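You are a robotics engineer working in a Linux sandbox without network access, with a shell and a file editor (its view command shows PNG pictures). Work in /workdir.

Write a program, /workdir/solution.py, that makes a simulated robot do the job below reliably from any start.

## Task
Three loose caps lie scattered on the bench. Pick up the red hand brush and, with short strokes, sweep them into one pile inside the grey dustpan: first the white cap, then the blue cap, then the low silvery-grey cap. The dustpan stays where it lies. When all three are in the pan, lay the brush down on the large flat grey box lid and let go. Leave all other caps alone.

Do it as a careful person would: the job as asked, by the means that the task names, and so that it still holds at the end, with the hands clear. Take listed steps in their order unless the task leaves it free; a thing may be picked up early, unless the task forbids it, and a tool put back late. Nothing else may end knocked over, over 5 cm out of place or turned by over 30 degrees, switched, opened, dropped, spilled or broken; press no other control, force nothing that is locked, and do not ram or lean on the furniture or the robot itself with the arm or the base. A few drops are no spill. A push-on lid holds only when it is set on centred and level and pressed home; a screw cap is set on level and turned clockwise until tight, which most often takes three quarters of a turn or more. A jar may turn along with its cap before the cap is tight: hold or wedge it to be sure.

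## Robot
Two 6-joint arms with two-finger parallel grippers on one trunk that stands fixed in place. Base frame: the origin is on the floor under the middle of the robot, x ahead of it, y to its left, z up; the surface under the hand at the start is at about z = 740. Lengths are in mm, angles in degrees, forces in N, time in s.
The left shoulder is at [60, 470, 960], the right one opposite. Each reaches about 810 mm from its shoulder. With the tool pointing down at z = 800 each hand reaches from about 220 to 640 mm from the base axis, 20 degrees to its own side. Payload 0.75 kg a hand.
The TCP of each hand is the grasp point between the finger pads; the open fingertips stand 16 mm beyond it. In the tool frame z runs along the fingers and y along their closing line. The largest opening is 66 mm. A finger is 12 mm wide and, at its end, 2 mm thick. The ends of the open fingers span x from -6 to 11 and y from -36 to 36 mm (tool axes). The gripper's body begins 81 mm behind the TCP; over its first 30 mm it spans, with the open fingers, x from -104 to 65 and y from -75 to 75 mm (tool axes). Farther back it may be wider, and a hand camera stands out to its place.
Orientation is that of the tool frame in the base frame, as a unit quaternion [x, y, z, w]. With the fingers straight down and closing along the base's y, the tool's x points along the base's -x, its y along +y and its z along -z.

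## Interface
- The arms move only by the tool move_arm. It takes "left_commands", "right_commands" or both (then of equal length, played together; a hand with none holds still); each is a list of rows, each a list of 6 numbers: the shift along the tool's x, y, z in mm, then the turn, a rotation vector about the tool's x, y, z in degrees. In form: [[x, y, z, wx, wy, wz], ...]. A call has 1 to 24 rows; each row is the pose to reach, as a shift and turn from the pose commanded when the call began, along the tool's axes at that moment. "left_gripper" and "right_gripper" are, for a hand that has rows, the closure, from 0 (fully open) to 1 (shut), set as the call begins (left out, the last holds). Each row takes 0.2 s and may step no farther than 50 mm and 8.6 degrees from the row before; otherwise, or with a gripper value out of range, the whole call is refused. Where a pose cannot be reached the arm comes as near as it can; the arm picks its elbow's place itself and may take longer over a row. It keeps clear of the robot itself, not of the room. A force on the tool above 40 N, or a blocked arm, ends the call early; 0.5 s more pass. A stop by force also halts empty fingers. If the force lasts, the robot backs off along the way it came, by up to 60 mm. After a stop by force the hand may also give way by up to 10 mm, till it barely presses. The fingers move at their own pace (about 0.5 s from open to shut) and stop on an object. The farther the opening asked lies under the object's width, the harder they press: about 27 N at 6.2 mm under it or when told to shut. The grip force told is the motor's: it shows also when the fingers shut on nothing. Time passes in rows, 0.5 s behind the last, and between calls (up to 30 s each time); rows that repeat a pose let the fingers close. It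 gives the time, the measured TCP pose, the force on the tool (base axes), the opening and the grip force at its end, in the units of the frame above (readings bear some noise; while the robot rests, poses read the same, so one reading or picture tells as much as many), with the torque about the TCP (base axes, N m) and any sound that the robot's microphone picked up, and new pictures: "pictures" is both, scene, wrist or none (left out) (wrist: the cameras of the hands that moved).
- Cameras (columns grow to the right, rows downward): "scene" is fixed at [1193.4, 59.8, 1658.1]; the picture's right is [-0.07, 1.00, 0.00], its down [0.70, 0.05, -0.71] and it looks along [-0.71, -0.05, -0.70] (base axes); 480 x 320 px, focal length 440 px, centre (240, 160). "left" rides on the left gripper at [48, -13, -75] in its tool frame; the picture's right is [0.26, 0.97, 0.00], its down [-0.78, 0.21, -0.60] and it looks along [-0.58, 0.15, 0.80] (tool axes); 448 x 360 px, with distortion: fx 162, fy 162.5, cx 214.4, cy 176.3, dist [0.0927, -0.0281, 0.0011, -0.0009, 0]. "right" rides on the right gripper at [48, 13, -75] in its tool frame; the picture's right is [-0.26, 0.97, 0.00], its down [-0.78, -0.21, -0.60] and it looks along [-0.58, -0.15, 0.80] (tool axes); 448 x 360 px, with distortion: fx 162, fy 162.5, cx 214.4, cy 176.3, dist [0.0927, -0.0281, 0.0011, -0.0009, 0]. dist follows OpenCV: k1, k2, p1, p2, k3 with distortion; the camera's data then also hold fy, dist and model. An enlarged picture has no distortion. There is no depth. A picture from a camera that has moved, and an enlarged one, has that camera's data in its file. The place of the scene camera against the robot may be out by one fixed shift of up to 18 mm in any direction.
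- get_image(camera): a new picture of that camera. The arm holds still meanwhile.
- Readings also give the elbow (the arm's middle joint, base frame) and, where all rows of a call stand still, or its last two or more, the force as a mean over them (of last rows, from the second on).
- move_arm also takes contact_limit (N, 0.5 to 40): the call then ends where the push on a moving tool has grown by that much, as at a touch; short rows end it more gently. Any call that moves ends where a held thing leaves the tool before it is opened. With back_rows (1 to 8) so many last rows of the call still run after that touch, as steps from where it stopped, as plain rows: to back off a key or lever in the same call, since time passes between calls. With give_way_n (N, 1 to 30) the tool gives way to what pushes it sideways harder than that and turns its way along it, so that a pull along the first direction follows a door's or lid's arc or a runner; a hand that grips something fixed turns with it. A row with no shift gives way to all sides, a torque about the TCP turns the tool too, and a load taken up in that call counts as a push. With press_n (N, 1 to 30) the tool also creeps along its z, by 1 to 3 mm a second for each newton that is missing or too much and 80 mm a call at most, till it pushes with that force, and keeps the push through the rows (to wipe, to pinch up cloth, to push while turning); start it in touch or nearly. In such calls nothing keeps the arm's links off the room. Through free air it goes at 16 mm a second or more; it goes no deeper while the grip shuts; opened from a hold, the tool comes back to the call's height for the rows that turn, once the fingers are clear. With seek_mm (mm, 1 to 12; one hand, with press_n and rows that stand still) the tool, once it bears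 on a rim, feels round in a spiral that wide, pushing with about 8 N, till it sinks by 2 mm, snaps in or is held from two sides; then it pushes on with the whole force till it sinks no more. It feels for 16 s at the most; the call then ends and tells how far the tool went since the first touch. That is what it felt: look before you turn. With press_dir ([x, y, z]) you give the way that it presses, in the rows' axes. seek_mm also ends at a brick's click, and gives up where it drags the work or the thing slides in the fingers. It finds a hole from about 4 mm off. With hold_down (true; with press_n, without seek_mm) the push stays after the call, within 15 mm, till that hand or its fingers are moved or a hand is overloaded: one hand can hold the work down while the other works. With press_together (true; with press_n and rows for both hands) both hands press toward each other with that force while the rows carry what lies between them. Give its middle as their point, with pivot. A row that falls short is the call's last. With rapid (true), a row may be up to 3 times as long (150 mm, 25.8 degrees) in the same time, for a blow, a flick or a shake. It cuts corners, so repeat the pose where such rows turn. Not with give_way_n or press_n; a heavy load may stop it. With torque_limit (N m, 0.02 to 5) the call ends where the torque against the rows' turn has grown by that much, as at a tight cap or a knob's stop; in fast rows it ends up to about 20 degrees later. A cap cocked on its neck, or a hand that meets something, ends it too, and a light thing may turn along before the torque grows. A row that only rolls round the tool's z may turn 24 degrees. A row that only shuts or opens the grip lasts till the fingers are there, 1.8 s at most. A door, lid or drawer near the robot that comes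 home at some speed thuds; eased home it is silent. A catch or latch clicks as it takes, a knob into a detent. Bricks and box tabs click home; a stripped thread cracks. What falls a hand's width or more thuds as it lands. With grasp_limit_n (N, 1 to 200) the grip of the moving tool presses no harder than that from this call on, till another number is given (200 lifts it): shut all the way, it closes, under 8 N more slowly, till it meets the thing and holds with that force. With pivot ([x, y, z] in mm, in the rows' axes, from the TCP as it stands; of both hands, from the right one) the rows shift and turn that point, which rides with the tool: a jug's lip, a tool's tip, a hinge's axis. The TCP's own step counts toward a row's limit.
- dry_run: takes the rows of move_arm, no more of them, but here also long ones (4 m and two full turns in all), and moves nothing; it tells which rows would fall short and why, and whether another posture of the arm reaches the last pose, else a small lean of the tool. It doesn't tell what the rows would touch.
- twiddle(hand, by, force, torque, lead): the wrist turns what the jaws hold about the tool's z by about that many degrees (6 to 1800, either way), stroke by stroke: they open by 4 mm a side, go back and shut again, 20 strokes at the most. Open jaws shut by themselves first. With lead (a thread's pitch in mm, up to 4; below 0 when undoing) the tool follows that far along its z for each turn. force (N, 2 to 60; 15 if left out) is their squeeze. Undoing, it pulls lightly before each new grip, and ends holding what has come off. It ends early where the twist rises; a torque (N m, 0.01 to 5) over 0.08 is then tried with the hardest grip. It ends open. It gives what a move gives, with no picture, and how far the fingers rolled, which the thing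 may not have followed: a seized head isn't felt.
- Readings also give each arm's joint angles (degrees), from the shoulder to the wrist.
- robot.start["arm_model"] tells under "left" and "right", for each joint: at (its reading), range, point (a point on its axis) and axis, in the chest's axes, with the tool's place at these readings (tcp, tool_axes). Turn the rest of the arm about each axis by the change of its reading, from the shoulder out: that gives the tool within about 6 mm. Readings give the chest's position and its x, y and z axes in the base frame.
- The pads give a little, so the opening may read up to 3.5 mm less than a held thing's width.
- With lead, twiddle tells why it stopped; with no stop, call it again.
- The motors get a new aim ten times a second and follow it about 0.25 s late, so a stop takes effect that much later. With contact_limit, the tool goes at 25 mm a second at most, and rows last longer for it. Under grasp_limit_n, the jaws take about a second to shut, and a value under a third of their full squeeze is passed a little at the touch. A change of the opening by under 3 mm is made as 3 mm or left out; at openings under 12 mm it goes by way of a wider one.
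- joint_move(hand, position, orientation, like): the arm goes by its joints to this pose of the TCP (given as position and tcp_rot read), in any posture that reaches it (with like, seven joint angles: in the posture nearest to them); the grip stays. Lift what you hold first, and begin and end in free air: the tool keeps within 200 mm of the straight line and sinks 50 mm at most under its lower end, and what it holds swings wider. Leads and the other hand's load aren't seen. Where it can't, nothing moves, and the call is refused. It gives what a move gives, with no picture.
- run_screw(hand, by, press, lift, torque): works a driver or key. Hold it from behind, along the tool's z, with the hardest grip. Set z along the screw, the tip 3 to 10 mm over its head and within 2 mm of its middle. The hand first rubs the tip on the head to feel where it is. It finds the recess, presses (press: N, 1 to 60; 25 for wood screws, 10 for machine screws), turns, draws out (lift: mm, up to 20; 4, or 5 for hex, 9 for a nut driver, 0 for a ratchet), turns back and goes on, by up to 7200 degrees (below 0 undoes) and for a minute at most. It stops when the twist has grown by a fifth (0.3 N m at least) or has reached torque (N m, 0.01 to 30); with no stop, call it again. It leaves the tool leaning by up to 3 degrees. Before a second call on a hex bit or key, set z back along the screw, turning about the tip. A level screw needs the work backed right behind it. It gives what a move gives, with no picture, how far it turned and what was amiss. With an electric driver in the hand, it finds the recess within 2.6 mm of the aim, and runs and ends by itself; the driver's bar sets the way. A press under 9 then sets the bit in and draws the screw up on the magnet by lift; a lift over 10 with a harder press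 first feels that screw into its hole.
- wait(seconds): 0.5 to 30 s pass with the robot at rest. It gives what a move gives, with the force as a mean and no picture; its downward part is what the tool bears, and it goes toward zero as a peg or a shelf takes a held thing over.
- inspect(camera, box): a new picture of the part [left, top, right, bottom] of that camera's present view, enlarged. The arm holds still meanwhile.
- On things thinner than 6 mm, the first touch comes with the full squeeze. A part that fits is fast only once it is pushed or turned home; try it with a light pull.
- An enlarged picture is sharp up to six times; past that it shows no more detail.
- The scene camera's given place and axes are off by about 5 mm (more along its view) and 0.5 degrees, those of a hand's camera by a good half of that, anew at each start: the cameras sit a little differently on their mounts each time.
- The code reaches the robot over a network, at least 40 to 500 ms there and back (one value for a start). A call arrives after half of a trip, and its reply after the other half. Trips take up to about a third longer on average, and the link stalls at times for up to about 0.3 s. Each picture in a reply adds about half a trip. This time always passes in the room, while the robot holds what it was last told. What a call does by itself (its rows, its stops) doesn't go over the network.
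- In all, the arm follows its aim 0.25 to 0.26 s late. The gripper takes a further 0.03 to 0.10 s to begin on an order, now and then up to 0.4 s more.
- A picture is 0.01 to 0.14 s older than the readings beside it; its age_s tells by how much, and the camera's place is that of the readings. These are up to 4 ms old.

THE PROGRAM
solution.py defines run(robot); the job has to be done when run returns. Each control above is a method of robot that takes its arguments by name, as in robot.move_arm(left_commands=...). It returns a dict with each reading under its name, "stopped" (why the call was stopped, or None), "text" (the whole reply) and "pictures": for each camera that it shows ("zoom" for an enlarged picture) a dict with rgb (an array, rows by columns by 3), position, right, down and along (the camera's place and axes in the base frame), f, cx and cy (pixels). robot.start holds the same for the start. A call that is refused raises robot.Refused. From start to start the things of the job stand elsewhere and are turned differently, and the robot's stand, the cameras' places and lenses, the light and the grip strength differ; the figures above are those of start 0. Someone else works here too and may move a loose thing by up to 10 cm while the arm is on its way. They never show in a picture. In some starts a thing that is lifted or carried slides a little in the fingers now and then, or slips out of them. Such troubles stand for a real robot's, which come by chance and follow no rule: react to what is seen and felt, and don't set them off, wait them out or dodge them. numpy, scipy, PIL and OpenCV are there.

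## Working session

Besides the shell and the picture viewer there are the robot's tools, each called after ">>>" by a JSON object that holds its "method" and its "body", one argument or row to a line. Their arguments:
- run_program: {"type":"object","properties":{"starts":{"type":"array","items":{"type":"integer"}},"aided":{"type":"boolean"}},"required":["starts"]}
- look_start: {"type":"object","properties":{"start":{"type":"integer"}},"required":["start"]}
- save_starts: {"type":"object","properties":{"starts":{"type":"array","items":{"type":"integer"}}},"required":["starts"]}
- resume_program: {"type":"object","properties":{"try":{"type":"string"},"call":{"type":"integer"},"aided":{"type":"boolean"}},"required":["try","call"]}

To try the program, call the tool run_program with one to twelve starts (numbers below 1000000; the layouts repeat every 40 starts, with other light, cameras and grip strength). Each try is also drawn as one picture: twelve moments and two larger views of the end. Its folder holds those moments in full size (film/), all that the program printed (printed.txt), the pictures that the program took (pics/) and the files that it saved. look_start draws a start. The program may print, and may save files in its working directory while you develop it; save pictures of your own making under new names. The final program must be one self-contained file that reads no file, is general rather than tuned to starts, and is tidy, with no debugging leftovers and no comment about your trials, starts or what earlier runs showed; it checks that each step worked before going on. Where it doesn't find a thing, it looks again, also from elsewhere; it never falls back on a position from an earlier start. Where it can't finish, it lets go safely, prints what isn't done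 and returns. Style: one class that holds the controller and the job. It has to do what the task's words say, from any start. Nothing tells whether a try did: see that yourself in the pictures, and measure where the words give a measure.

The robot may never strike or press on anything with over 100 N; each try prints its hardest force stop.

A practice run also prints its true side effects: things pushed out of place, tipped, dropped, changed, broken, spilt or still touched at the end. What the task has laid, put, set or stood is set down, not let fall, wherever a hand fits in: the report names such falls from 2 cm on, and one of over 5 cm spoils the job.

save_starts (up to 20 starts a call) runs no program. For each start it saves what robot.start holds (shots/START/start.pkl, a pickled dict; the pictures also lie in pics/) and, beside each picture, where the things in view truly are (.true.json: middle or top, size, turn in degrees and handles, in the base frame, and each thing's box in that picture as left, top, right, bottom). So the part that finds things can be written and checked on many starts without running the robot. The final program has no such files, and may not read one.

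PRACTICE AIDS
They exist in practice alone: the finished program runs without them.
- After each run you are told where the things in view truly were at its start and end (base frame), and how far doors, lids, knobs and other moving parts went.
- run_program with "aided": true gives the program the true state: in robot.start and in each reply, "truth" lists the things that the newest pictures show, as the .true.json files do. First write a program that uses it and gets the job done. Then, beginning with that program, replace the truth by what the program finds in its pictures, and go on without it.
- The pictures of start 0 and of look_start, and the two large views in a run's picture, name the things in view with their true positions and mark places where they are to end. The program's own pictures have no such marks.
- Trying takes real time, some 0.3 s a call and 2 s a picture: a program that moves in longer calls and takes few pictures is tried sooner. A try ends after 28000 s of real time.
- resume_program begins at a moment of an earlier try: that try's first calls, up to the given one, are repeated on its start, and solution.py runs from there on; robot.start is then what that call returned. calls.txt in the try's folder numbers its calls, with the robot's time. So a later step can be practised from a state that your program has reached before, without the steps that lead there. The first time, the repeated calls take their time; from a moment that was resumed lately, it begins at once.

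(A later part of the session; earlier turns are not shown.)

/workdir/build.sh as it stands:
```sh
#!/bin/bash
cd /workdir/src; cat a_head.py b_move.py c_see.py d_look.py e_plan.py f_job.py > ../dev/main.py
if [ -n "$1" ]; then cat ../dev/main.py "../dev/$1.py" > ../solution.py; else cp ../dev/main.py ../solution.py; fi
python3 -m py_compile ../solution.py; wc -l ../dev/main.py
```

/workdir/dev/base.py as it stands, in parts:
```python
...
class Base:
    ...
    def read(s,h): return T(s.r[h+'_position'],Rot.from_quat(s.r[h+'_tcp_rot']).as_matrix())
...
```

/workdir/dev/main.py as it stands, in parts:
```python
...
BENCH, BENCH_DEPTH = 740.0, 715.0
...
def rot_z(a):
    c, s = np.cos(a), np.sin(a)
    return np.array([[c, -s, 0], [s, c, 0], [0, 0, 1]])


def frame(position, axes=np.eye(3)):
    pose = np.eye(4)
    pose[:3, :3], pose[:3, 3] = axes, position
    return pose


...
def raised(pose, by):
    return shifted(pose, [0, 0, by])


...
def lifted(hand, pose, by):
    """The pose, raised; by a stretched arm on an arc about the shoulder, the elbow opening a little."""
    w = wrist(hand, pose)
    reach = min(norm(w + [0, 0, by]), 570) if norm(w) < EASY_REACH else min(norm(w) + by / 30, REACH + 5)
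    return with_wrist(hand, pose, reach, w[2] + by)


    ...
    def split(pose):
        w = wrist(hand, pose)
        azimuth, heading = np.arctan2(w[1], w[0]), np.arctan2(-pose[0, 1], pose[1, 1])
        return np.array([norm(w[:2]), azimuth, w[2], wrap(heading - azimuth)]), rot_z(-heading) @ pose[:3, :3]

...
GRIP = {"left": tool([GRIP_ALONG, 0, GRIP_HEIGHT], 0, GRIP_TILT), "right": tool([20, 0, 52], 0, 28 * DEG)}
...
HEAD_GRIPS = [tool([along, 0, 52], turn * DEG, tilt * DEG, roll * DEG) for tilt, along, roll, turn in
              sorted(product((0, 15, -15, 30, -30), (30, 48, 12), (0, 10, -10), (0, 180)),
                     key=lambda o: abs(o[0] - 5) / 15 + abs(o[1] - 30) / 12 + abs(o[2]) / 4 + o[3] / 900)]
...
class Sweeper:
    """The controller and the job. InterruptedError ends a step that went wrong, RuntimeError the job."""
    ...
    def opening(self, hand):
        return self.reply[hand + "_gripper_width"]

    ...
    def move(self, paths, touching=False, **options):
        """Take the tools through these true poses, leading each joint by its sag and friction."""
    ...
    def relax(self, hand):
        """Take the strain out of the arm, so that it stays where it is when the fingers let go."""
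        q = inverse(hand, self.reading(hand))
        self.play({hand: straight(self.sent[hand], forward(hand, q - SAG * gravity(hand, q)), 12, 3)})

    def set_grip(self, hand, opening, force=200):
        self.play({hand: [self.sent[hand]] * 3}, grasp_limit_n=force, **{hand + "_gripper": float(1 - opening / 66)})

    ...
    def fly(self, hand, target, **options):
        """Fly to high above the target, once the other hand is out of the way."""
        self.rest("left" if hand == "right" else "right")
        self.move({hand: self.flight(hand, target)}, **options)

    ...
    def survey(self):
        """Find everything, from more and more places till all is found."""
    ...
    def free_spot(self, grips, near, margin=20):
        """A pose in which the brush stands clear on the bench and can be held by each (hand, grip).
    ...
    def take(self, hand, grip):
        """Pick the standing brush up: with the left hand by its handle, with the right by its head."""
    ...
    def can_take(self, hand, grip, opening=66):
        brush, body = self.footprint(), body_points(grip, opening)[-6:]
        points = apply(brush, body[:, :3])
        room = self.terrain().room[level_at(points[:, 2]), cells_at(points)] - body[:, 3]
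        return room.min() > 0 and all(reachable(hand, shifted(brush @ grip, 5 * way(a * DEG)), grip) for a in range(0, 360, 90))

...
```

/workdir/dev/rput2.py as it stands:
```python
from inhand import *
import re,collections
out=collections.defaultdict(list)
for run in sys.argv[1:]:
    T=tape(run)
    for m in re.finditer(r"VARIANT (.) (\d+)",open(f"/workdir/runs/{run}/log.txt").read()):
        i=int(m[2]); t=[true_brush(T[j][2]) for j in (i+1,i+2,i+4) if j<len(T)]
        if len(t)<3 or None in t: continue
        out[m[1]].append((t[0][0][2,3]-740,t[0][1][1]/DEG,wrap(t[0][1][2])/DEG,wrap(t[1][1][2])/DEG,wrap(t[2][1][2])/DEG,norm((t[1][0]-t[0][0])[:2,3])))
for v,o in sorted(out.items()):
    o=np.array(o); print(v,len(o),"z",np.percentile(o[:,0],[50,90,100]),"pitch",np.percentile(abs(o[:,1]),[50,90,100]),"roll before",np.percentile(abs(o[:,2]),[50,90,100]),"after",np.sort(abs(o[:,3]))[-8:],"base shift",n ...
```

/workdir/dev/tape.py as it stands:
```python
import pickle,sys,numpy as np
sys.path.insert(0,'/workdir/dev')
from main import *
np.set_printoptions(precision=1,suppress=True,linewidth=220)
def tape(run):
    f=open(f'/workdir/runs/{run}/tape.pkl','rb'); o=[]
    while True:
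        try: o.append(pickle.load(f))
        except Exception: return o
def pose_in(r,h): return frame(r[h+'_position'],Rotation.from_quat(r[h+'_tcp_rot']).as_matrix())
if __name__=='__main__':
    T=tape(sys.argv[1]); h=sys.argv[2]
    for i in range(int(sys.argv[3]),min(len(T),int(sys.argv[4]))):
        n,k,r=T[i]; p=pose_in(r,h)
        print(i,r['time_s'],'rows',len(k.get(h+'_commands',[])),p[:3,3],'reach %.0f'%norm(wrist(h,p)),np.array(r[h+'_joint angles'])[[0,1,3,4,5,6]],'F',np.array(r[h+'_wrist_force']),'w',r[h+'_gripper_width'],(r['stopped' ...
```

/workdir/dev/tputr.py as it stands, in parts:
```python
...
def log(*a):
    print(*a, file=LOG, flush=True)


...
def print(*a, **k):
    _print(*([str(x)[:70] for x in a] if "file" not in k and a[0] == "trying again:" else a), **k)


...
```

>>> {"method": "run_program", "body": {
  "starts": [157,294,117,280,286,289,293,291],
  "aided": true
}}

```text
start 157: the program ran to its end; ended at 541 s after 269 calls; force stops 0; side effects: none; picture: runs/058_start157/film.png
truly, at the start (base frame, mm): hand brush middle [289.0, -409.0, 779.0], turned 80.0 degrees; ribbed cap middle [619.0, -124.0, 753.0], turned -173.0 degrees; dustpan middle [526.0, 182.0, 772.0], turned 44.0 degrees; ribbed cap middle [402.0, -101.0, 753.0], turned -125.0 degrees; short-shot cap middle [263.0, -11.0, 748.0], turned -112.0 degrees; packing box lid middle [548.0, -408.0, 749.0], turned -90.0 degrees
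truly, at the end (base frame, mm): hand brush middle [338.0, -224.0, 779.0], turned -91.0 degrees; ribbed cap middle [619.0, -124.0, 753.0], turned -173.0 degrees; dustpan middle [526.0, 182.0, 772.0], turned 44.0 degrees; ribbed cap middle [378.0, -95.0, 753.0], turned -121.0 degrees; short-shot cap middle [263.0, -11.0, 748.0], turned -112.0 degrees; packing box lid middle [548.0, -408.0, 749.0], turned -90.0 degrees
truly, parts that move: mould cleaner spray button slides from 0 (shut) to 3 (open) mm: -0 at the start, -0 to -0 on the way, -0 at the end
trying again: the brush isn't where it was
calls 269 swept 0 laid False wall 330

start 294: the program ran to its end; ended at 597 s after 277 calls; force stops 0; side effects: none; picture: runs/058_start294/film.png
truly, at the start (base frame, mm): hand brush middle [468.0, -232.0, 779.0], turned 86.0 degrees; ribbed cap middle [704.0, 195.0, 753.0], turned -164.0 degrees; dustpan middle [620.0, 456.0, 772.0], turned 171.0 degrees; ribbed cap middle [450.0, 160.0, 753.0], turned -90.0 degrees; short-shot cap middle [271.0, 232.0, 748.0], turned -119.0 degrees; packing box lid middle [640.0, -140.0, 749.0], turned -90.0 degrees
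truly, at the end (base frame, mm): hand brush middle [325.0, -83.0, 770.0], turned 105.0 degrees; ribbed cap middle [704.0, 195.0, 753.0], turned -164.0 degrees; dustpan middle [620.0, 456.0, 772.0], turned 171.0 degrees; ribbed cap middle [450.0, 160.0, 753.0], turned -90.0 degrees; short-shot cap middle [271.0, 232.0, 748.0], turned -119.0 degrees; packing box lid middle [640.0, -140.0, 749.0], turned -90.0 degrees; right bench drawer middle [383.0, -250.0, 616.0], slid to 0.0 (shut 0.0, open 360.0); spare wear plate middle [830.0, -170.0, 751.0], turned -90.0 degrees
truly, parts that move: right bench drawer slides from 0 (shut) to 360 (open) mm: 0 at the start, 0 to 0 on the way, 0 at the end; mould release spray button slides from 0 (shut) to 3 (open) mm: -0 at the start, -0 to -0 on the way, -0 at the end; left bench drawer slides from 0 (shut) to 360 (open) mm: 0 at the start, 0 to 0 on the way, 0 at the end; mould cleaner spray button slides from 0 (shut) to 3 (open) mm: -0 at the start, -0 to -0 on the way, -0 at the end; rust guard spray button slides from 0 (shut) to 3 (open) mm: -0 at the start, -0 to -0 on the way, -0 at the end
trying again: the brush isn't where it was
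trying again: a pose was out of reach
trying again: the brush left the hand
trying again: the brush left the hand
trying again: the grip missed the brush
trying again: the grip missed the brush
calls 277 swept 0 laid False wall 369

start 117: the program ran to its end; ended at 557 s after 220 calls; force stops 0; side effects: none; picture: runs/058_start117/film.png
truly, at the start (base frame, mm): hand brush middle [289.0, -409.0, 779.0], turned 80.0 degrees; ribbed cap middle [619.0, -124.0, 753.0], turned -173.0 degrees; dustpan middle [526.0, 182.0, 772.0], turned 44.0 degrees; ribbed cap middle [402.0, -101.0, 753.0], turned -125.0 degrees; short-shot cap middle [263.0, -11.0, 748.0], turned -112.0 degrees; packing box lid middle [548.0, -408.0, 749.0], turned -90.0 degrees
truly, at the end (base frame, mm): hand brush middle [332.0, 243.0, 779.0], turned -87.0 degrees; ribbed cap middle [619.0, -124.0, 753.0], turned -173.0 degrees; dustpan middle [539.0, 178.0, 772.0], turned 45.0 degrees; ribbed cap middle [385.0, -90.0, 769.0], turned -96.0 degrees; short-shot cap middle [263.0, -11.0, 748.0], turned -112.0 degrees; packing box lid middle [548.0, -408.0, 749.0], turned -90.0 degrees; marker pen middle [490.0, -750.0, 749.0], turned -70.0 degrees
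truly, parts that move: mould cleaner spray button slides from 0 (shut) to 3 (open) mm: -0 at the start, -0 to -0 on the way, -0 at the end
trying again: the brush isn't where it was
CRASH ['  File "numpy/random/_generator.pyx", line 677, in numpy.random._generator.Generator.integers', '  File "numpy/random/_bounded_integers.pyx", line 1334, in numpy.random._bounded_integers._rand_int64', 'ValueError: high <= 0']
calls 220 swept 0 laid False wall 325

start 280: the program ran to its end; ended at 274 s after 110 calls; force stops 0; side effects: none; picture: runs/058_start280/film.png
truly, at the start (base frame, mm): hand brush middle [350.0, -351.0, 779.0], turned -46.0 degrees; ribbed cap middle [607.0, -54.0, 753.0], turned -121.0 degrees; dustpan middle [494.0, 318.0, 772.0], turned -87.0 degrees; ribbed cap middle [436.0, -46.0, 753.0], turned 19.0 degrees; short-shot cap middle [331.0, 56.0, 748.0], turned 116.0 degrees; packing box lid middle [620.0, -324.0, 749.0], turned 85.0 degrees; left bench drawer middle [383.0, 100.0, 616.0], slid to 0.0 (shut 0.0, open 360.0)
truly, at the end (base frame, mm): hand brush middle [475.0, 58.0, 779.0], turned -1.0 degrees; ribbed cap middle [607.0, -54.0, 753.0], turned -121.0 degrees; dustpan middle [494.0, 318.0, 772.0], turned -87.0 degrees; ribbed cap middle [436.0, -46.0, 753.0], turned 19.0 degrees; short-shot cap middle [397.0, 100.0, 748.0], turned -111.0 degrees; packing box lid middle [620.0, -324.0, 749.0], turned 85.0 degrees; marker pen middle [540.0, -700.0, 749.0], turned -70.0 degrees
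truly, parts that move: left bench drawer slides from 0 (shut) to 360 (open) mm: 0 at the start, 0 to 0 on the way, 0 at the end; right bench drawer slides from 0 (shut) to 360 (open) mm: 0 at the start, 0 to 0 on the way, 0 at the end
trying again: the brush isn't where it was
CRASH ['  File "numpy/random/_generator.pyx", line 677, in numpy.random._generator.Generator.integers', '  File "numpy/random/_bounded_integers.pyx", line 1334, in numpy.random._bounded_integers._rand_int64', 'ValueError: high <= 0']
calls 110 swept 0 laid False wall 211

start 286: the program ran to its end; ended at 441 s after 216 calls; force stops 0; side effects: none; picture: runs/058_start286/film.png
truly, at the start (base frame, mm): hand brush middle [322.0, -199.0, 779.0], turned 41.0 degrees; ribbed cap middle [607.0, 80.0, 753.0], turned -39.0 degrees; dustpan middle [538.0, 385.0, 772.0], turned -23.0 degrees; ribbed cap middle [462.0, 77.0, 753.0], turned -147.0 degrees; short-shot cap middle [256.0, 123.0, 748.0], turned -10.0 degrees; packing box lid middle [597.0, -276.0, 749.0], turned -81.0 degrees; left bench drawer middle [383.0, 200.0, 616.0], slid to 0.0 (shut 0.0, open 360.0)
truly, at the end (base frame, mm): hand brush middle [257.0, -91.0, 770.0], turned 70.0 degrees; ribbed cap middle [607.0, 80.0, 753.0], turned -39.0 degrees; dustpan middle [538.0, 385.0, 772.0], turned -23.0 degrees; ribbed cap middle [462.0, 77.0, 753.0], turned -147.0 degrees; short-shot cap middle [256.0, 123.0, 748.0], turned -10.0 degrees; packing box lid middle [597.0, -276.0, 749.0], turned -81.0 degrees
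truly, parts that move: left bench drawer slides from 0 (shut) to 360 (open) mm: 0 at the start, 0 to 0 on the way, 0 at the end; right bench drawer slides from 0 (shut) to 360 (open) mm: 0 at the start, 0 to 0 on the way, 0 at the end
trying again: the brush isn't where it was
CRASH ['  File "solution.py", line 1512, in turn_over', '    raise RuntimeError("no hand reaches the toppled brush")', 'RuntimeError: no hand reaches the toppled brush']
calls 216 swept 0 laid False wall 272

start 289: the program ran to its end; ended at 528 s after 241 calls; force stops 1, the hardest at 40 N; side effects: none; picture: runs/058_start289/film.png
truly, at the start (base frame, mm): hand brush middle [307.0, -247.0, 779.0], turned 63.0 degrees; ribbed cap middle [596.0, -68.0, 753.0], turned -67.0 degrees; dustpan middle [627.0, 233.0, 772.0], turned 171.0 degrees; ribbed cap middle [411.0, -36.0, 753.0], turned -29.0 degrees; short-shot cap middle [246.0, 30.0, 748.0], turned -53.0 degrees; packing box lid middle [590.0, -340.0, 749.0], turned -90.0 degrees; left bench drawer middle [333.0, 100.0, 616.0], slid to 0.0 (shut 0.0, open 360.0)
truly, at the end (base frame, mm): hand brush middle [229.0, -241.0, 770.0], turned 74.0 degrees; ribbed cap middle [596.0, -68.0, 753.0], turned -67.0 degrees; dustpan middle [627.0, 233.0, 772.0], turned 171.0 degrees; ribbed cap middle [411.0, -36.0, 753.0], turned -29.0 degrees; short-shot cap middle [246.0, 30.0, 748.0], turned -53.0 degrees; packing box lid middle [587.0, -355.0, 749.0], turned -88.0 degrees
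truly, parts that move: left bench drawer slides from 0 (shut) to 360 (open) mm: 0 at the start, 0 to 0 on the way, 0 at the end; mould cleaner spray button slides from 0 (shut) to 3 (open) mm: -0 at the start, -0 to -0 on the way, -0 at the end; right bench drawer slides from 0 (shut) to 360 (open) mm: 0 at the start, 0 to 0 on the way, 0 at the end; rust guard spray button slides from 0 (shut) to 3 (open) mm: -0 at the start, -0 to -0 on the way, -0 at the end
trying again: the brush isn't where it was
trying again: stopped in row 5 (right hand): the held thing left the tool; the comma
trying again: the brush left the hand
trying again: stopped in row 7 (right hand): the force on the tool passed its limit 
trying again: the brush isn't where it was
trying again: stopped in row 3 (right hand): the held thing left the tool; the comma
trying again: the brush isn't where it was
CRASH ['  File "solution.py", line 1512, in turn_over', '    raise RuntimeError("no hand reaches the toppled brush")', 'RuntimeError: no hand reaches the toppled brush']
calls 241 swept 0 laid False wall 320

start 293: the program ran to its end; ended at 118 s after 48 calls; force stops 0; side effects: none; picture: runs/058_start293/film.png
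truly, at the start (base frame, mm): hand brush middle [305.0, -335.0, 779.0], turned 44.0 degrees; ribbed cap middle [558.0, -62.0, 753.0], turned 141.0 degrees; dustpan middle [657.0, 264.0, 772.0], turned 101.0 degrees; ribbed cap middle [381.0, 7.0, 753.0], turned -102.0 degrees; short-shot cap middle [278.0, 104.0, 748.0], turned -67.0 degrees; packing box lid middle [565.0, -340.0, 749.0], turned -90.0 degrees
truly, at the end (base frame, mm): hand brush middle [232.0, -150.0, 770.0], turned -74.0 degrees; ribbed cap middle [558.0, -62.0, 753.0], turned 141.0 degrees; dustpan middle [657.0, 264.0, 772.0], turned 101.0 degrees; ribbed cap middle [381.0, 7.0, 753.0], turned -102.0 degrees; short-shot cap middle [278.0, 104.0, 748.0], turned -67.0 degrees; packing box lid middle [565.0, -340.0, 749.0], turned -90.0 degrees; marker pen middle [490.0, -650.0, 749.0], turned -70.0 degrees; sponge middle [590.0, -640.0, 756.0]
truly, parts that move: right bench drawer slides from 0 (shut) to 360 (open) mm: 0 at the start, 0 to 0 on the way, 0 at the end; mould cleaner spray button slides from 0 (shut) to 3 (open) mm: -0 at the start, -0 to -0 on the way, -0 at the end; left bench drawer slides from 0 (shut) to 360 (open) mm: 0 at the start, 0 to 0 on the way, 0 at the end
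trying again: the brush isn't where it was
CRASH ['  File "solution.py", line 1512, in turn_over', '    raise RuntimeError("no hand reaches the toppled brush")', 'RuntimeError: no hand reaches the toppled brush']
calls 48 swept 0 laid False wall 107

start 291: the program ran to its end; ended at 208 s after 75 calls; force stops 0; side effects: hand brush is still touched; picture: runs/058_start291/film.png
truly, at the start (base frame, mm): hand brush middle [297.0, -315.0, 779.0], turned 58.0 degrees; ribbed cap middle [551.0, -90.0, 753.0], turned -48.0 degrees; dustpan middle [575.0, 255.0, 772.0], turned -81.0 degrees; ribbed cap middle [350.0, -40.0, 753.0], turned -90.0 degrees; short-shot cap middle [252.0, 51.0, 748.0], turned 11.0 degrees; packing box lid middle [540.0, -340.0, 749.0], turned -90.0 degrees
truly, at the end (base frame, mm): hand brush middle [403.0, -543.0, 1094.0], turned 2.0 degrees; ribbed cap middle [551.0, -90.0, 753.0], turned -48.0 degrees; dustpan middle [575.0, 255.0, 772.0], turned -81.0 degrees; ribbed cap middle [350.0, -40.0, 753.0], turned -90.0 degrees; short-shot cap middle [252.0, 51.0, 748.0], turned 11.0 degrees; packing box lid middle [540.0, -340.0, 749.0], turned -90.0 degrees; marker pen middle [440.0, -700.0, 749.0], turned -70.0 degrees
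truly, parts that move: mould cleaner spray button slides from 0 (shut) to 3 (open) mm: -0 at the start, -0 to -0 on the way, -0 at the end; power off button slides from 0 (shut) to 3 (open) mm: -0 at the start, -0 to -0 on the way, -0 at the end; power on button slides from 0 (shut) to 3 (open) mm: -0 at the start, -0 to -0 on the way, -0 at the end; rust guard spray button slides from 0 (shut) to 3 (open) mm: -0 at the start, -0 to -0 on the way, -0 at the end; mould release spray button slides from 0 (shut) to 3 (open) mm: -0 at the start, -0 to -0 on the way, -0 at the end; emergency stop button slides from 0 (shut) to 6 (open) mm: 0 at the start, 0 to 0 on the way, 0 at the end; cycle start key slides from 0 (shut) to 2 (open) mm: -0 at the start, -0 to -0 on the way, -0 at the end
trying again: stopped in row 3 (right hand): the held thing left the tool; the comma
CRASH ['  File "solution.py", line 972, in survey', '    raise RuntimeError("not found: " + ", ".join(missing))', 'RuntimeError: not found: brush']
calls 75 swept 0 laid False wall 173
```

```bash
cd /workdir/dev; export OMP_NUM_THREADS=1; python3 rput2.py $(cd ../runs; ls -d 058*); grep -v "track_caps" ../runs/058_start291/log.txt | sed -n 10,40p | cut -c1-150; python3 inhand.py 058_start291 right 48 66;  python3 tape.py 058_start291 right 48 66
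```

```text
A 18 z [0.  0.  0.1] pitch [0.  0.  0.1] roll before [1.  1.6 4.8] after [0.1 0.1 0.1 0.1 1.  1.9 2.1 2.9] base shift [0.9 3.8 3.9] toppled 0
B 19 z [2. 3. 4.] pitch [0.2 0.4 0.5] roll before [0.8 2.  2. ] after [ 0.1  1.1  4.8  6.9  9.1 10.9 13.  21. ] base shift [ 2.3  7.9 16.4] toppled 4
C 15 z [0.  0.1 0.3] pitch [0.  0.2 0.5] roll before [1.8 4.6 7.4] after [0.1 0.1 0.1 0.1 0.1 0.9 1.1 9.9] base shift [1.2 2.1 2.5] toppled 1
D 14 z [1. 3. 7.] pitch [0.2 0.6 2.5] roll before [1.  4.4 8. ] after [ 0.1  0.1  1.9  2.1  8.   8.9 10.8 13.7] base shift [1.8 5.1 6.6] toppled 4
   offs [ 0.1 -0.1 -0.   0.3 -0.1 -1.7 -0.2 -0.   0.   0.9  0.5 -2.4]
[9 40s] look right {'pan': None, 'bench': None, 'lid': True}
[9 40s] check_brush right True brush[ 293 -315]/58/r0/z-1 e[-4  0]/0.1
[13 48s] take right w 35.6 seat 0/0
VARIANT A 19
[23 66s] put brush[ 340 -160]/-90/r0/z0 e[-2  3]/0.0
[24 70s] look right {'pan': True, 'bench': None, 'lid': True}
[24 70s] check_brush right True brush[ 342 -159]/-92/r0/z-2 e[0 4]/-2.2
[28 79s] take right w 35.6 seat 0/0
VARIANT B 35
[39 98s] put brush[ 440 -100]/60/r0/z0 e[-4 -5]/-3.0
[40 102s] look right {'pan': True, 'bench': True, 'lid': True}
[40 102s] check_brush right True brush[443 -95]/63/r0/z-1 e[-1  0]/0.1
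[44 110s] take right w 35.4 seat 0/0
   STOPPED 52 stopped in row 3 (right hand): the held thing left
[52 122s] put raised stopped in row 3 (right hand): the held 
[53 127s] look right {'pan': True, 'bench': None, 'lid': True}
[54 129s] look right {'pan': True, 'bench': None, 'lid': None}
[54 129s] search_brush []
[55 132s] look right {'pan': None, 'bench': None, 'lid': True}
[55 132s] search_brush []
[56 135s] look right {'pan': True, 'bench': None, 'lid': None}
[56 135s] search_brush []
[58 143s] look left {'pan': True, 'bench': None, 'lid': None}
[58 143s] search_brush []
[59 148s] look left {'pan': True, 'bench': True, 'lid': True}
[59 148s] search_brush []
[61 157s] look right {'pan': None, 'bench': True, 'lid': None}
[61 157s] search_brush []
[62 160s] look right {'pan': None, 'bench': None, 'lid': True}
[62 160s] search_brush []
48 117s brush [ 323.3 -264.7  744. ] pitch roll [ 1.4 -1.5] | in hand ypr [  0.7 -10.3  -1.8] grip at [23.1  0.6 59.5] w 35.9 
49 118s brush [ 323.3 -262.2  740. ] pitch roll [-0.  1.] | in hand ypr [  0.2 -11.7   1.7] grip at [23.5  1.6 59.9] w 35.9 
50 120s brush [ 324.4 -262.2  740. ] pitch roll [0.  0.9] | in hand ypr [  0.  -11.6   1.7] grip at [24.2  1.1 57.4] w 36.1 
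51 121s brush [ 325.4 -261.2  740. ] pitch roll [-0.   0.9] | in hand ypr [ -0.1 -11.4   2.1] grip at [24.4  1.8 52.1] w 35.9 
52 122s brush [ 322.8 -262.3  740. ] pitch roll [0.  1.8] | in hand ypr [ -0.7 -11.8   2.7] grip at [24.2  1.1 44.9] w 33.1 
53 127s brush [ 374.6 -413.5  916.3] pitch roll [-5.5 -4. ] | in hand ypr [-0.2 -6.  -4.3] grip at [19.7  2.1 44.7] w 33.4 pic
54 129s brush [ 299.5 -294.6  919.6] pitch roll [ 8.1 -5.3] | in hand ypr [ 0.1 -6.  -4.9] grip at [21.2 -0.5 44.6] w 33.4 pic
55 132s brush [ 222.4 -150.3  917.4] pitch roll [-5.7 -5.7] | in hand ypr [ 0.2 -6.  -5.6] grip at [22.4 -0.5 46. ] w 33.4 pic
56 135s brush [ 505.5 -232.5  916.7] pitch roll [ 9.6 -5.1] | in hand ypr [ 0.1 -4.5 -4.8] grip at [20.7 -2.2 47.8] w 34.0 pic
57 139s brush [ 286.8 -525.3 1075.4] pitch roll [35.8 -3.2] | in hand ypr [-0.3 -4.2 -3.1] grip at [20.7 -0.9 45.8] w 34.0 
58 143s brush [ 287.1 -525.7 1077.3] pitch roll [35.7 -2.5] | in hand ypr [-0.4 -4.3 -2.3] grip at [20.2 -0.6 45.1] w 34.0 pic
59 148s brush [ 287.1 -525.7 1078.3] pitch roll [35.7 -2.5] | in hand ypr [-0.5 -4.1 -2.4] grip at [20.  -0.7 45.3] w 34.0 pic
60 153s brush [ 287.  -526.2 1079.3] pitch roll [35.5 -2.9] | in hand ypr [-0.2 -4.2 -3. ] grip at [20.  -0.8 44.9] w 34.0 
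61 157s brush [ 517.9 -319.3  912.2] pitch roll [-4.  -4.3] | in hand ypr [ 0.1 -4.2 -4.5] grip at [23.6  1.9 49.3] w 34.0 pic
62 160s brush [ 376.2 -570.   916.2] pitch roll [-4.3 -4.5] | in hand ypr [ 0.3 -4.3 -4.4] grip at [21.9  2.  48.4] w 34.0 pic
63 163s brush [ 542.4 -567.5  912.2] pitch roll [-4.1 -3. ] | in hand ypr [-0.2 -4.3 -3.4] grip at [21.1  2.  49.8] w 34.0 pic
64 167s brush [ 296.1 -306.  1099.2] pitch roll [40.  -4.8] | in hand ypr [ 0.9 -4.7 -6.3] grip at [18.1 -0.3 45.5] w 33.8 pic
65 169s brush [ 407.1 -331.3 1060.6] pitch roll [21.  -3.2] | in hand ypr [ 0.4 -4.2 -3.1] grip at [16.9 -0.5 46.8] w 34.0 pic
48 117.0 rows 3 [ 314.1 -241.7  800.4] reach 312 [  26.7   17.4  129.2   47.5   37.7 -116.2] F [-9.6 -4.7  4.1] w 35.9 
49 118.2 rows 3 [ 316.3 -239.8  797.4] reach 312 [  26.8   18.   129.2   48.8   36.6 -117.7] F [-7.9 -5.8  5.3] w 35.9 
50 119.5 rows 3 [ 317.5 -239.   794.9] reach 313 [  26.9   18.5  129.1   49.6   36.2 -118.5] F [-4.4 -7.  10.9] w 36.1 
51 120.7 rows 3 [ 317.6 -238.   789.6] reach 312 [  26.9   19.6  129.2   51.3   35.5 -120.4] F [ 4.8  0.  11.7] w 35.9 
52 122.5 rows 3 [ 316.3 -239.   782.4] reach 313 [  27.    20.8  129.1   51.4   35.  -121.3] F [0.9 1.  0.2] w 33.1 stopped in row 3 (
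53 126.7 rows 17 [ 387.9 -401.7  962.8] reach 267 [  1.6 -19.8 138.9  36.7  29.7 -53.9] F [13.7 -0.2 -1.5] w 33.4 
54 128.8 rows 6 [ 329.1 -286.5  961.9] reach 312 [ 45.5 -14.5 129.2 -25.1  48.3  60.7] F [ -7.3 -10.3  -6.9] w 33.4 
55 131.6 rows 7 [ 240.1 -151.2  965.1] reach 417 [ 80.   10.5 104.3 -38.1  82.1 122.9] F [ -1.4 -14.7  -4. ] w 33.4 
56 135.0 rows 9 [ 536.5 -225.7  960.4] reach 490 [ 32.4  21.9  83.2 -17.7  53.   41.8] F [-14.8 -10.2  -4.8] w 34.0 
57 139.0 rows 12 [ 332.1 -540.3 1100.2] reach 439 [-13.9 -14.9  98.3  -0.8  95.9   7.9] F [  0.6   0.4 -12. ] w 34.0 
58 143.2 rows 0 [ 331.5 -540.9 1102. ] reach 440 [-14.2 -15.   98.1  -0.7  96.1   7.7] F [ 3.2  0.1 -8.4] w 34.0 
59 148.2 rows 0 [ 331.4 -541.  1103.3] reach 440 [-14.2 -15.1  97.9  -0.7  96.2   7.7] F [ 4.3 -1.  -5.3] w 34.0 
60 152.8 rows 0 [ 331.2 -540.9 1104. ] reach 441 [-14.2 -15.2  97.8  -0.7  96.2   7.7] F [ 4.6 -1.  -4.3] w 34.0 
61 156.9 rows 17 [ 513.6 -297.8  959. ] reach 482 [  5.9  23.1  86.   41.1  71.6 -95.9] F [-18.   -1.2  -5.1] w 34.0 
62 160.5 rows 10 [ 385.6 -553.7  963.3] reach 333 [ -36.2   -5.4  124.5   44.6   62.6 -101.7] F [10.7 -9.2 -2.2] w 34.0 
63 163.3 rows 6 [ 553.7 -551.5  959.9] reach 465 [-22.8  20.   90.8  42.3  60.  -84.5] F [-14.5   6.6  -3.8] w 34.0 
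64 167.4 rows 13 [ 342.6 -299.4 1121.4] reach 496 [ 30.   -2.6  81.3   2.  104.2  32.7] F [ -0.7  -0.4 -11.1] w 33.8 
65 169.2 rows 4 [ 443.7 -326.7 1098.6] reach 488 [23.9  0.2 83.9 -7.  81.4 25.9] F [2.1 0.  5.8] w 34.0 
```

```bash
cd /workdir; python3 - <<'EOF'
s=open("dev/dbg.py").read()
s+='''

def tilt(self):
    return [t for t in self.robot.truth if t["name"] == "hand brush"][0].get("tilt", 0)


def work(self):
    self.survey(); rng = np.random.default_rng(int(abs(self.reply["left_wrist_force"][0]) * 1000)); hand = "right"
    grips = [g for g in [GRIP["right"]] + HEAD_GRIPS[:12] if self.can_take("right", g)]
    self.take(hand, grips[0])
    spot = self.free_spot([(hand, self.grip)], frame([400, -100, BENCH], rot_z(1)), 60)
    target = spot @ self.grip
    self.fly(hand, target, pictures=True)
    for k in range(48):
        v, prov = "AEFG"[k % 4], ("lift", "drift", "press")[k // 4 % 3]
        try:
            self.holder = hand
            b = [t for t in self.robot.truth if t["name"] == "hand brush"][0]
            target = self.pose(hand); target = frame([*(spot @ self.grip)[:2, 3], target[2, 3] - (b["foot_top_z"][0] - BENCH)], (spot @ self.grip)[:3, :3])
            height, lags = 11, []
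            self.move({hand: [raised(target, 25)]}, touching=True)
            while height > -25:
                pose = lifted(hand, target, height)
                self.move({hand: [pose] * 2}, touching=True)
                lags.append(self.pose(hand)[2, 3] - pose[2, 3])
                if lags[-1] - min(lags[0], 0) > (4.5 if lags[-1] > lags[-2:][0] + 3 else 9): break
                height -= 5
            if prov == "lift": self.move({hand: [lifted(hand, self.pose(hand), 3)] * 2}, touching=True)
            if prov == "drift": self.move({hand: [raised(self.pose(hand), -2) @ frame([0, rng.choice([-6, 6]), 0])] * 2}, touching=True)
            if prov == "press": self.move({hand: [raised(pose, -6)] * 2}, touching=True)
            self.relax(hand); self.holder = None; w = self.opening(hand); o = [tilt(self)]
            if v == "E": self.set_grip(hand, 0, 1.5); o.append(tilt(self))
            self.set_grip(hand, w + (6 if v == "F" else 5)); o.append(tilt(self))
            if v == "F": self.set_grip(hand, w + 2.5); o.append(tilt(self))
            if v == "G": self.set_grip(hand, 0, 1.5); o.append(tilt(self)); self.set_grip(hand, w + 5); o.append(tilt(self))
            self.set_grip(hand, 66); o.append(tilt(self))
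            log("RES", v, prov, *o)
            self.set_grip(hand, 0)
            if abs(self.opening(hand) - 35) > 4: break
            self.move({hand: [raised(self.pose(hand), 30)] * 2})
        except InterruptedError as e: print("trying again:", e)
Sweeper.work = work
'''
open("dev/tputr.py","w").write(s)
open("dev/rput2.py","w").write('''import sys,re,collections
out=collections.defaultdict(list)
for run in sys.argv[1:]:
    for m in re.finditer(r"RES (.) (\\w+) (.*)",open(f"/workdir/runs/{run}/log.txt").read()):
        out[m[2],m[1]].append([round(float(x)) for x in m[3].split()])
for k,o in sorted(out.items()): print(k,len(o),"failed",sum(x[-1]>12 for x in o),[x for x in o if max(x[1:])>6])
''')
EOF
./build.sh tputr
```

```text
1693 ../dev/main.py
```

>>> {"method": "run_program", "body": {
  "starts": [157,294,280,289],
  "aided": true
}}

```text
start 157: the program ran to its end; ended at 289 s after 195 calls; force stops 0; side effects: none; picture: runs/059_start157/film.png
truly, at the start (base frame, mm): hand brush middle [289.0, -409.0, 779.0], turned 80.0 degrees; ribbed cap middle [619.0, -124.0, 753.0], turned -173.0 degrees; dustpan middle [526.0, 182.0, 772.0], turned 44.0 degrees; ribbed cap middle [402.0, -101.0, 753.0], turned -125.0 degrees; short-shot cap middle [263.0, -11.0, 748.0], turned -112.0 degrees; packing box lid middle [548.0, -408.0, 749.0], turned -90.0 degrees
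truly, at the end (base frame, mm): hand brush middle [511.0, -161.0, 764.0], turned 65.0 degrees; ribbed cap middle [619.0, -124.0, 753.0], turned -173.0 degrees; dustpan middle [526.0, 182.0, 772.0], turned 44.0 degrees; ribbed cap middle [402.0, -101.0, 753.0], turned -125.0 degrees; short-shot cap middle [263.0, -11.0, 748.0], turned -112.0 degrees; packing box lid middle [548.0, -408.0, 749.0], turned -90.0 degrees; mould cleaner spray can middle [850.0, -295.0, 829.0], turned 175.0 degrees; mould cleaner spray button middle [850.0, -295.0, 929.0], slid to -0.0 (shut 0.0, open 3.0); spare wear plate middle [780.0, -420.0, 751.0], turned -90.0 degrees
truly, parts that move: mould cleaner spray button slides from 0 (shut) to 3 (open) mm: -0 at the start, -0 to -0 on the way, -0 at the end
calls 195 swept 0 laid False wall 174

start 294: the program ran to its end; ended at 277 s after 191 calls; force stops 0; side effects: none; picture: runs/059_start294/film.png
truly, at the start (base frame, mm): hand brush middle [468.0, -232.0, 779.0], turned 86.0 degrees; ribbed cap middle [704.0, 195.0, 753.0], turned -164.0 degrees; dustpan middle [620.0, 456.0, 772.0], turned 171.0 degrees; ribbed cap middle [450.0, 160.0, 753.0], turned -90.0 degrees; short-shot cap middle [271.0, 232.0, 748.0], turned -119.0 degrees; packing box lid middle [640.0, -140.0, 749.0], turned -90.0 degrees
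truly, at the end (base frame, mm): hand brush middle [433.0, -125.0, 770.0], turned 65.0 degrees; ribbed cap middle [704.0, 195.0, 753.0], turned -164.0 degrees; dustpan middle [620.0, 456.0, 772.0], turned 171.0 degrees; ribbed cap middle [450.0, 160.0, 753.0], turned -90.0 degrees; short-shot cap middle [271.0, 232.0, 748.0], turned -119.0 degrees; packing box lid middle [640.0, -140.0, 749.0], turned -90.0 degrees
truly, parts that move: right bench drawer slides from 0 (shut) to 360 (open) mm: 0 at the start, 0 to 0 on the way, 0 at the end; mould release spray button slides from 0 (shut) to 3 (open) mm: -0 at the start, -0 to -0 on the way, -0 at the end
calls 191 swept 0 laid False wall 166

start 280: the program ran to its end; ended at 317 s after 222 calls; force stops 0; side effects: none; picture: runs/059_start280/film.png
truly, at the start (base frame, mm): hand brush middle [350.0, -351.0, 779.0], turned -46.0 degrees; ribbed cap middle [607.0, -54.0, 753.0], turned -121.0 degrees; dustpan middle [494.0, 318.0, 772.0], turned -87.0 degrees; ribbed cap middle [436.0, -46.0, 753.0], turned 19.0 degrees; short-shot cap middle [331.0, 56.0, 748.0], turned 116.0 degrees; packing box lid middle [620.0, -324.0, 749.0], turned 85.0 degrees; left bench drawer middle [383.0, 100.0, 616.0], slid to 0.0 (shut 0.0, open 360.0)
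truly, at the end (base frame, mm): hand brush middle [387.0, -264.0, 758.0], turned 41.0 degrees; ribbed cap middle [607.0, -54.0, 753.0], turned -121.0 degrees; dustpan middle [494.0, 318.0, 772.0], turned -87.0 degrees; ribbed cap middle [436.0, -46.0, 753.0], turned 19.0 degrees; short-shot cap middle [331.0, 56.0, 748.0], turned 116.0 degrees; packing box lid middle [622.0, -325.0, 749.0], turned 84.0 degrees
truly, parts that move: left bench drawer slides from 0 (shut) to 360 (open) mm: 0 at the start, 0 to 0 on the way, 0 at the end; right bench drawer slides from 0 (shut) to 360 (open) mm: 0 at the start, 0 to 0 on the way, 0 at the end
calls 222 swept 0 laid False wall 189

start 289: the program ran to its end; ended at 143 s after 85 calls; force stops 0; side effects: none; picture: runs/059_start289/film.png
truly, at the start (base frame, mm): hand brush middle [307.0, -247.0, 779.0], turned 63.0 degrees; ribbed cap middle [596.0, -68.0, 753.0], turned -67.0 degrees; dustpan middle [627.0, 233.0, 772.0], turned 171.0 degrees; ribbed cap middle [411.0, -36.0, 753.0], turned -29.0 degrees; short-shot cap middle [246.0, 30.0, 748.0], turned -53.0 degrees; packing box lid middle [590.0, -340.0, 749.0], turned -90.0 degrees; left bench drawer middle [333.0, 100.0, 616.0], slid to 0.0 (shut 0.0, open 360.0)
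truly, at the end (base frame, mm): hand brush middle [373.0, -264.0, 758.0], turned 72.0 degrees; ribbed cap middle [596.0, -68.0, 753.0], turned -67.0 degrees; dustpan middle [627.0, 233.0, 772.0], turned 171.0 degrees; ribbed cap middle [411.0, -36.0, 753.0], turned -29.0 degrees; short-shot cap middle [246.0, 30.0, 748.0], turned -53.0 degrees; packing box lid middle [590.0, -340.0, 749.0], turned -90.0 degrees; right bench drawer middle [333.0, -450.0, 616.0], slid to 0.0 (shut 0.0, open 360.0); left bench drawer middle [333.0, 100.0, 616.0], slid to 0.0 (shut 0.0, open 360.0); spare wear plate middle [780.0, -370.0, 751.0], turned -90.0 degrees
truly, parts that move: left bench drawer slides from 0 (shut) to 360 (open) mm: 0 at the start, 0 to 0 on the way, 0 at the end; mould cleaner spray button slides from 0 (shut) to 3 (open) mm: -0 at the start, -0 to -0 on the way, -0 at the end; right bench drawer slides from 0 (shut) to 360 (open) mm: 0 at the start, 0 to 0 on the way, 0 at the end
calls 85 swept 0 laid False wall 97
```

```bash
cd /workdir/dev; python3 rput2.py $(cd ../runs; ls -d 059*)
```

```text
('drift', 'A') 4 failed 1 [[1, 9, 21]]
('drift', 'E') 4 failed 1 [[11, 12, 24, 90]]
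('drift', 'F') 3 failed 0 []
('drift', 'G') 3 failed 0 []
('lift', 'A') 7 failed 1 [[1, 8, 22]]
('lift', 'E') 7 failed 2 [[2, 3, 89, 89], [1, 4, 177, 177]]
('lift', 'F') 5 failed 0 []
('lift', 'G') 5 failed 1 [[0, 0, 8, 90, 90]]
('press', 'A') 3 failed 0 []
('press', 'E') 3 failed 0 []
('press', 'F') 3 failed 0 []
('press', 'G') 3 failed 0 []
```

```bash
cd /workdir/dev; for r in ../runs/059*; do echo $r; grep RES $r/log.txt | cut -c5- | tr '\n' ';'; echo; done; python3 inhand.py 059_start289 right 70 86; python3 tape.py 059_start289 right 74 86 | cut -c1-20,100-160
```

```text
../runs/059_start157
A lift 0 0 0;E lift 0 0 0 0;F lift 0 0 2 0;G lift 0 0 1 0 0;A drift 0 0 0;E drift 1 1 0 0;F drift 0 0 0 0;G drift 0 0 0 0 0;A press 1 0 0;E press 0 1 0 0;F press 1 0 0 0;G press 0 0 0 0 0;A lift 1 8 22;E lift 2 3 89 89;
../runs/059_start280
A lift 1 0 0;E lift 0 1 0 0;F lift 1 0 2 0;G lift 0 2 2 0 0;A drift 1 0 0;E drift 1 2 0 0;F drift 0 0 0 0;G drift 0 0 1 0 0;A press 1 0 0;E press 1 1 0 0;F press 1 0 0 0;G press 1 0 1 0 0;A lift 0 2 0;E lift 1 2 0 0;F lift 0 0 0 0;G lift 0 0 8 90 90;
../runs/059_start289
A lift 3 5 0;E lift 1 1 1 0;F lift 1 0 0 0;G lift 1 0 0 0 0;A drift 1 9 21;E drift 11 12 24 90;
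../runs/059_start294
A lift 3 5 0;E lift 1 2 3 0;F lift 0 0 0 0;G lift 1 3 3 0 0;A drift 1 0 0;E drift 0 1 0 0;F drift 0 0 0 0;G drift 0 0 1 0 0;A press 1 0 0;E press 0 0 0 0;F press 0 0 0 0;G press 1 0 1 0 0;A lift 0 0 0;E lift 1 4 177 177;
70 122s brush [ 343.2 -255.3  740.5] pitch roll [-0.  9.] | in hand ypr [ -1.4 -39.2  10.5] grip at [27.2  2.6 61. ] w 40.6 
71 124s brush [ 343.4 -255.3  741.6] pitch roll [ 0.2 21.1] | in hand ypr [ -1.1 -39.1  22.5] grip at [26.9 15.  58.3] w 65.6 
72 126s brush [ 339.3 -253.7  740.8] pitch roll [ 0.  11.9] | in hand ypr [ -2.4 -39.2  14.1] grip at [26.9  1.7 61.5] w 36.8 
73 127s brush [ 340.1 -252.7  770.9] pitch roll [-0.  12.1] | in hand ypr [ -1.7 -39.5  13.9] grip at [26.5  1.2 61.3] w 36.8 
74 128s brush [ 328.2 -255.1  767.8] pitch roll [ 0.5 11.8] | in hand ypr [ -1.4 -39.4  13. ] grip at [26.3  0.9 61.2] w 36.8 
75 129s brush [ 330.3 -253.   754.8] pitch roll [ 0.3 11.8] | in hand ypr [ -1.7 -39.2  13.1] grip at [26.8  1.1 61.7] w 36.8 
76 131s brush [ 329.3 -253.9  749.8] pitch roll [ 0.3 11.9] | in hand ypr [ -1.9 -39.4  13.2] grip at [27.5  1.1 60.7] w 36.8 
77 132s brush [ 329.1 -253.   744.9] pitch roll [ 0.4 12. ] | in hand ypr [ -1.8 -39.3  13.3] grip at [26.6  0.6 61. ] w 36.8 
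78 133s brush [ 331.3 -253.7  740.8] pitch roll [-0.  11.8] | in hand ypr [ -2.  -39.6  13.7] grip at [27.1  1.9 61.1] w 36.8 
79 135s brush [ 334.9 -254.9  740.7] pitch roll [ 0. 11.] | in hand ypr [ -1.5 -39.3  12.9] grip at [27.5  0.9 60.9] w 36.8 
80 136s brush [ 341.9 -255.   739.7] pitch roll [-0. 11.] | in hand ypr [ -1.5 -39.1  12.9] grip at [27.5  0.7 61.1] w 36.8 
81 137s brush [ 342.9 -254.9  739.7] pitch roll [ 0. 11.] | in hand ypr [ -1.6 -39.1  12.9] grip at [27.3  1.4 60.9] w 36.8 
82 138s brush [ 342.1 -255.1  739.9] pitch roll [ 0.4 12.1] | in hand ypr [ -0.7 -38.7  13.5] grip at [27.2  1.7 61.3] w 37.1 
83 140s brush [ 332.9 -251.3  742.4] pitch roll [-0.  23.9] | in hand ypr [ -3.2 -39.   26.9] grip at [27.3  4.7 61.1] w 42.2 
84 141s brush [ 336.  -251.8  758. ] pitch roll [ 0. 90.] | in hand ypr [ -4.5 -39.   93.9] grip at [26.9 42.3 17.2] w 65.9 
85 143s brush [ 336.  -251.8  758. ] pitch roll [ 0. 90.] | in hand ypr [ -4.4 -39.   93.8] grip at [27.3 42.4 16.9] w 0.0 
74 128.0 rows 2 [ 34 -8.6] w 36.8 
75 129.3 rows 3 [ 34  2.8] w 36.8 
76 130.6 rows 3 [ 34  3.3] w 36.8 
77 131.9 rows 3 [ 34  2.9] w 36.8 
78 133.3 rows 3 [ 34.8] w 36.8 
79 134.6 rows 3 [ 35.3  12. ] w 36.8 
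80 135.8 rows 3 [ 35.1   4.1] w 36.8 
81 136.8 rows 1 [ 35 -2.6] w 36.8 
82 138.1 rows 3 [ 35 -1.9] w 37.1 
83 139.6 rows 3 [ 35 -2.8] w 42.2 
84 141.1 rows 3 [ 35 -1.2] w 65.9 
85 142.8 rows 3 [ 35 -0.8] w 0.0 
```

```bash
cd /workdir; python3 - <<'EOF'
s=open("dev/dbg.py").read()
s+='''

def brush(self):
    return [t for t in self.robot.truth if t["name"] == "hand brush"][0]


def tilt(self):
    return brush(self).get("tilt", 0)


def wiggle(self, hand, by):
    p = self.pose(hand)
    self.move({hand: [p @ frame([0, y, 0]) for y in (by, by, by, -by, -by, -by, 0, 0)]}, touching=True)


def work(self):
    self.survey(); rng = np.random.default_rng(int(abs(self.reply["left_wrist_force"][0]) * 1000)); hand = "right"
    grips = [g for g in [GRIP["right"]] + HEAD_GRIPS[:12] if self.can_take("right", g)]
    self.take(hand, grips[0])
    spot = self.free_spot([(hand, self.grip)], frame([400, -100, BENCH], rot_z(1)), 60)
    target = spot @ self.grip
    self.fly(hand, target, pictures=True)
    target = raised(target, 3)
    for k in range(42):
        v, prov = "FHI"[k % 3], ("drift", "lift")[k // 3 % 2]
        try:
            self.holder = hand
            height, lags = 11, []
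            self.move({hand: [raised(target, 25)]}, touching=True)
            while height > -25:
                pose = lifted(hand, target, height)
                self.move({hand: [pose] * 2}, touching=True)
                lags.append(self.pose(hand)[2, 3] - pose[2, 3])
                if lags[-1] - min(lags[0], 0) > (4.5 if lags[-1] > lags[-2:][0] + 3 else 9): break
                height -= 5
            if prov == "lift": self.move({hand: [lifted(hand, self.pose(hand), 4)] * 2}, touching=True)
            if prov == "drift": self.move({hand: [raised(self.pose(hand), -3) @ frame([0, rng.choice([-8, 8]), 0])] * 2}, touching=True)
            self.relax(hand); self.holder = None; w = self.opening(hand); o = [tilt(self)]
            self.set_grip(hand, w + 6); o.append(tilt(self))
            if v == "F": self.set_grip(hand, w + 2.5); o.append(tilt(self))
            if v == "H": wiggle(self, hand, 4); o.append(tilt(self))
            if v == "I": self.set_grip(hand, 0); o.append(tilt(self)); self.set_grip(hand, w + 6); o.append(tilt(self))
            self.set_grip(hand, 66); o.append(tilt(self))
            log("RES", v, prov, *o)
            for _ in range(3):
                if 4 < tilt(self) < 40: self.set_grip(hand, w + 6); wiggle(self, hand, 6); self.set_grip(hand, 66)
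            if tilt(self) > 4: break
            p = self.pose(hand); self.move({hand: [raised(p, BENCH + 54 - p[2, 3])] * 2}, touching=True)
            self.set_grip(hand, 0)
            if abs(self.opening(hand) - 35) > 4: break
            self.move({hand: [raised(self.pose(hand), 30)] * 2})
        except InterruptedError as e: print("trying again:", e)
Sweeper.work = work
'''
open("dev/tputr.py","w").write(s)
EOF
./build.sh tputr
```

```text
1693 ../dev/main.py
```

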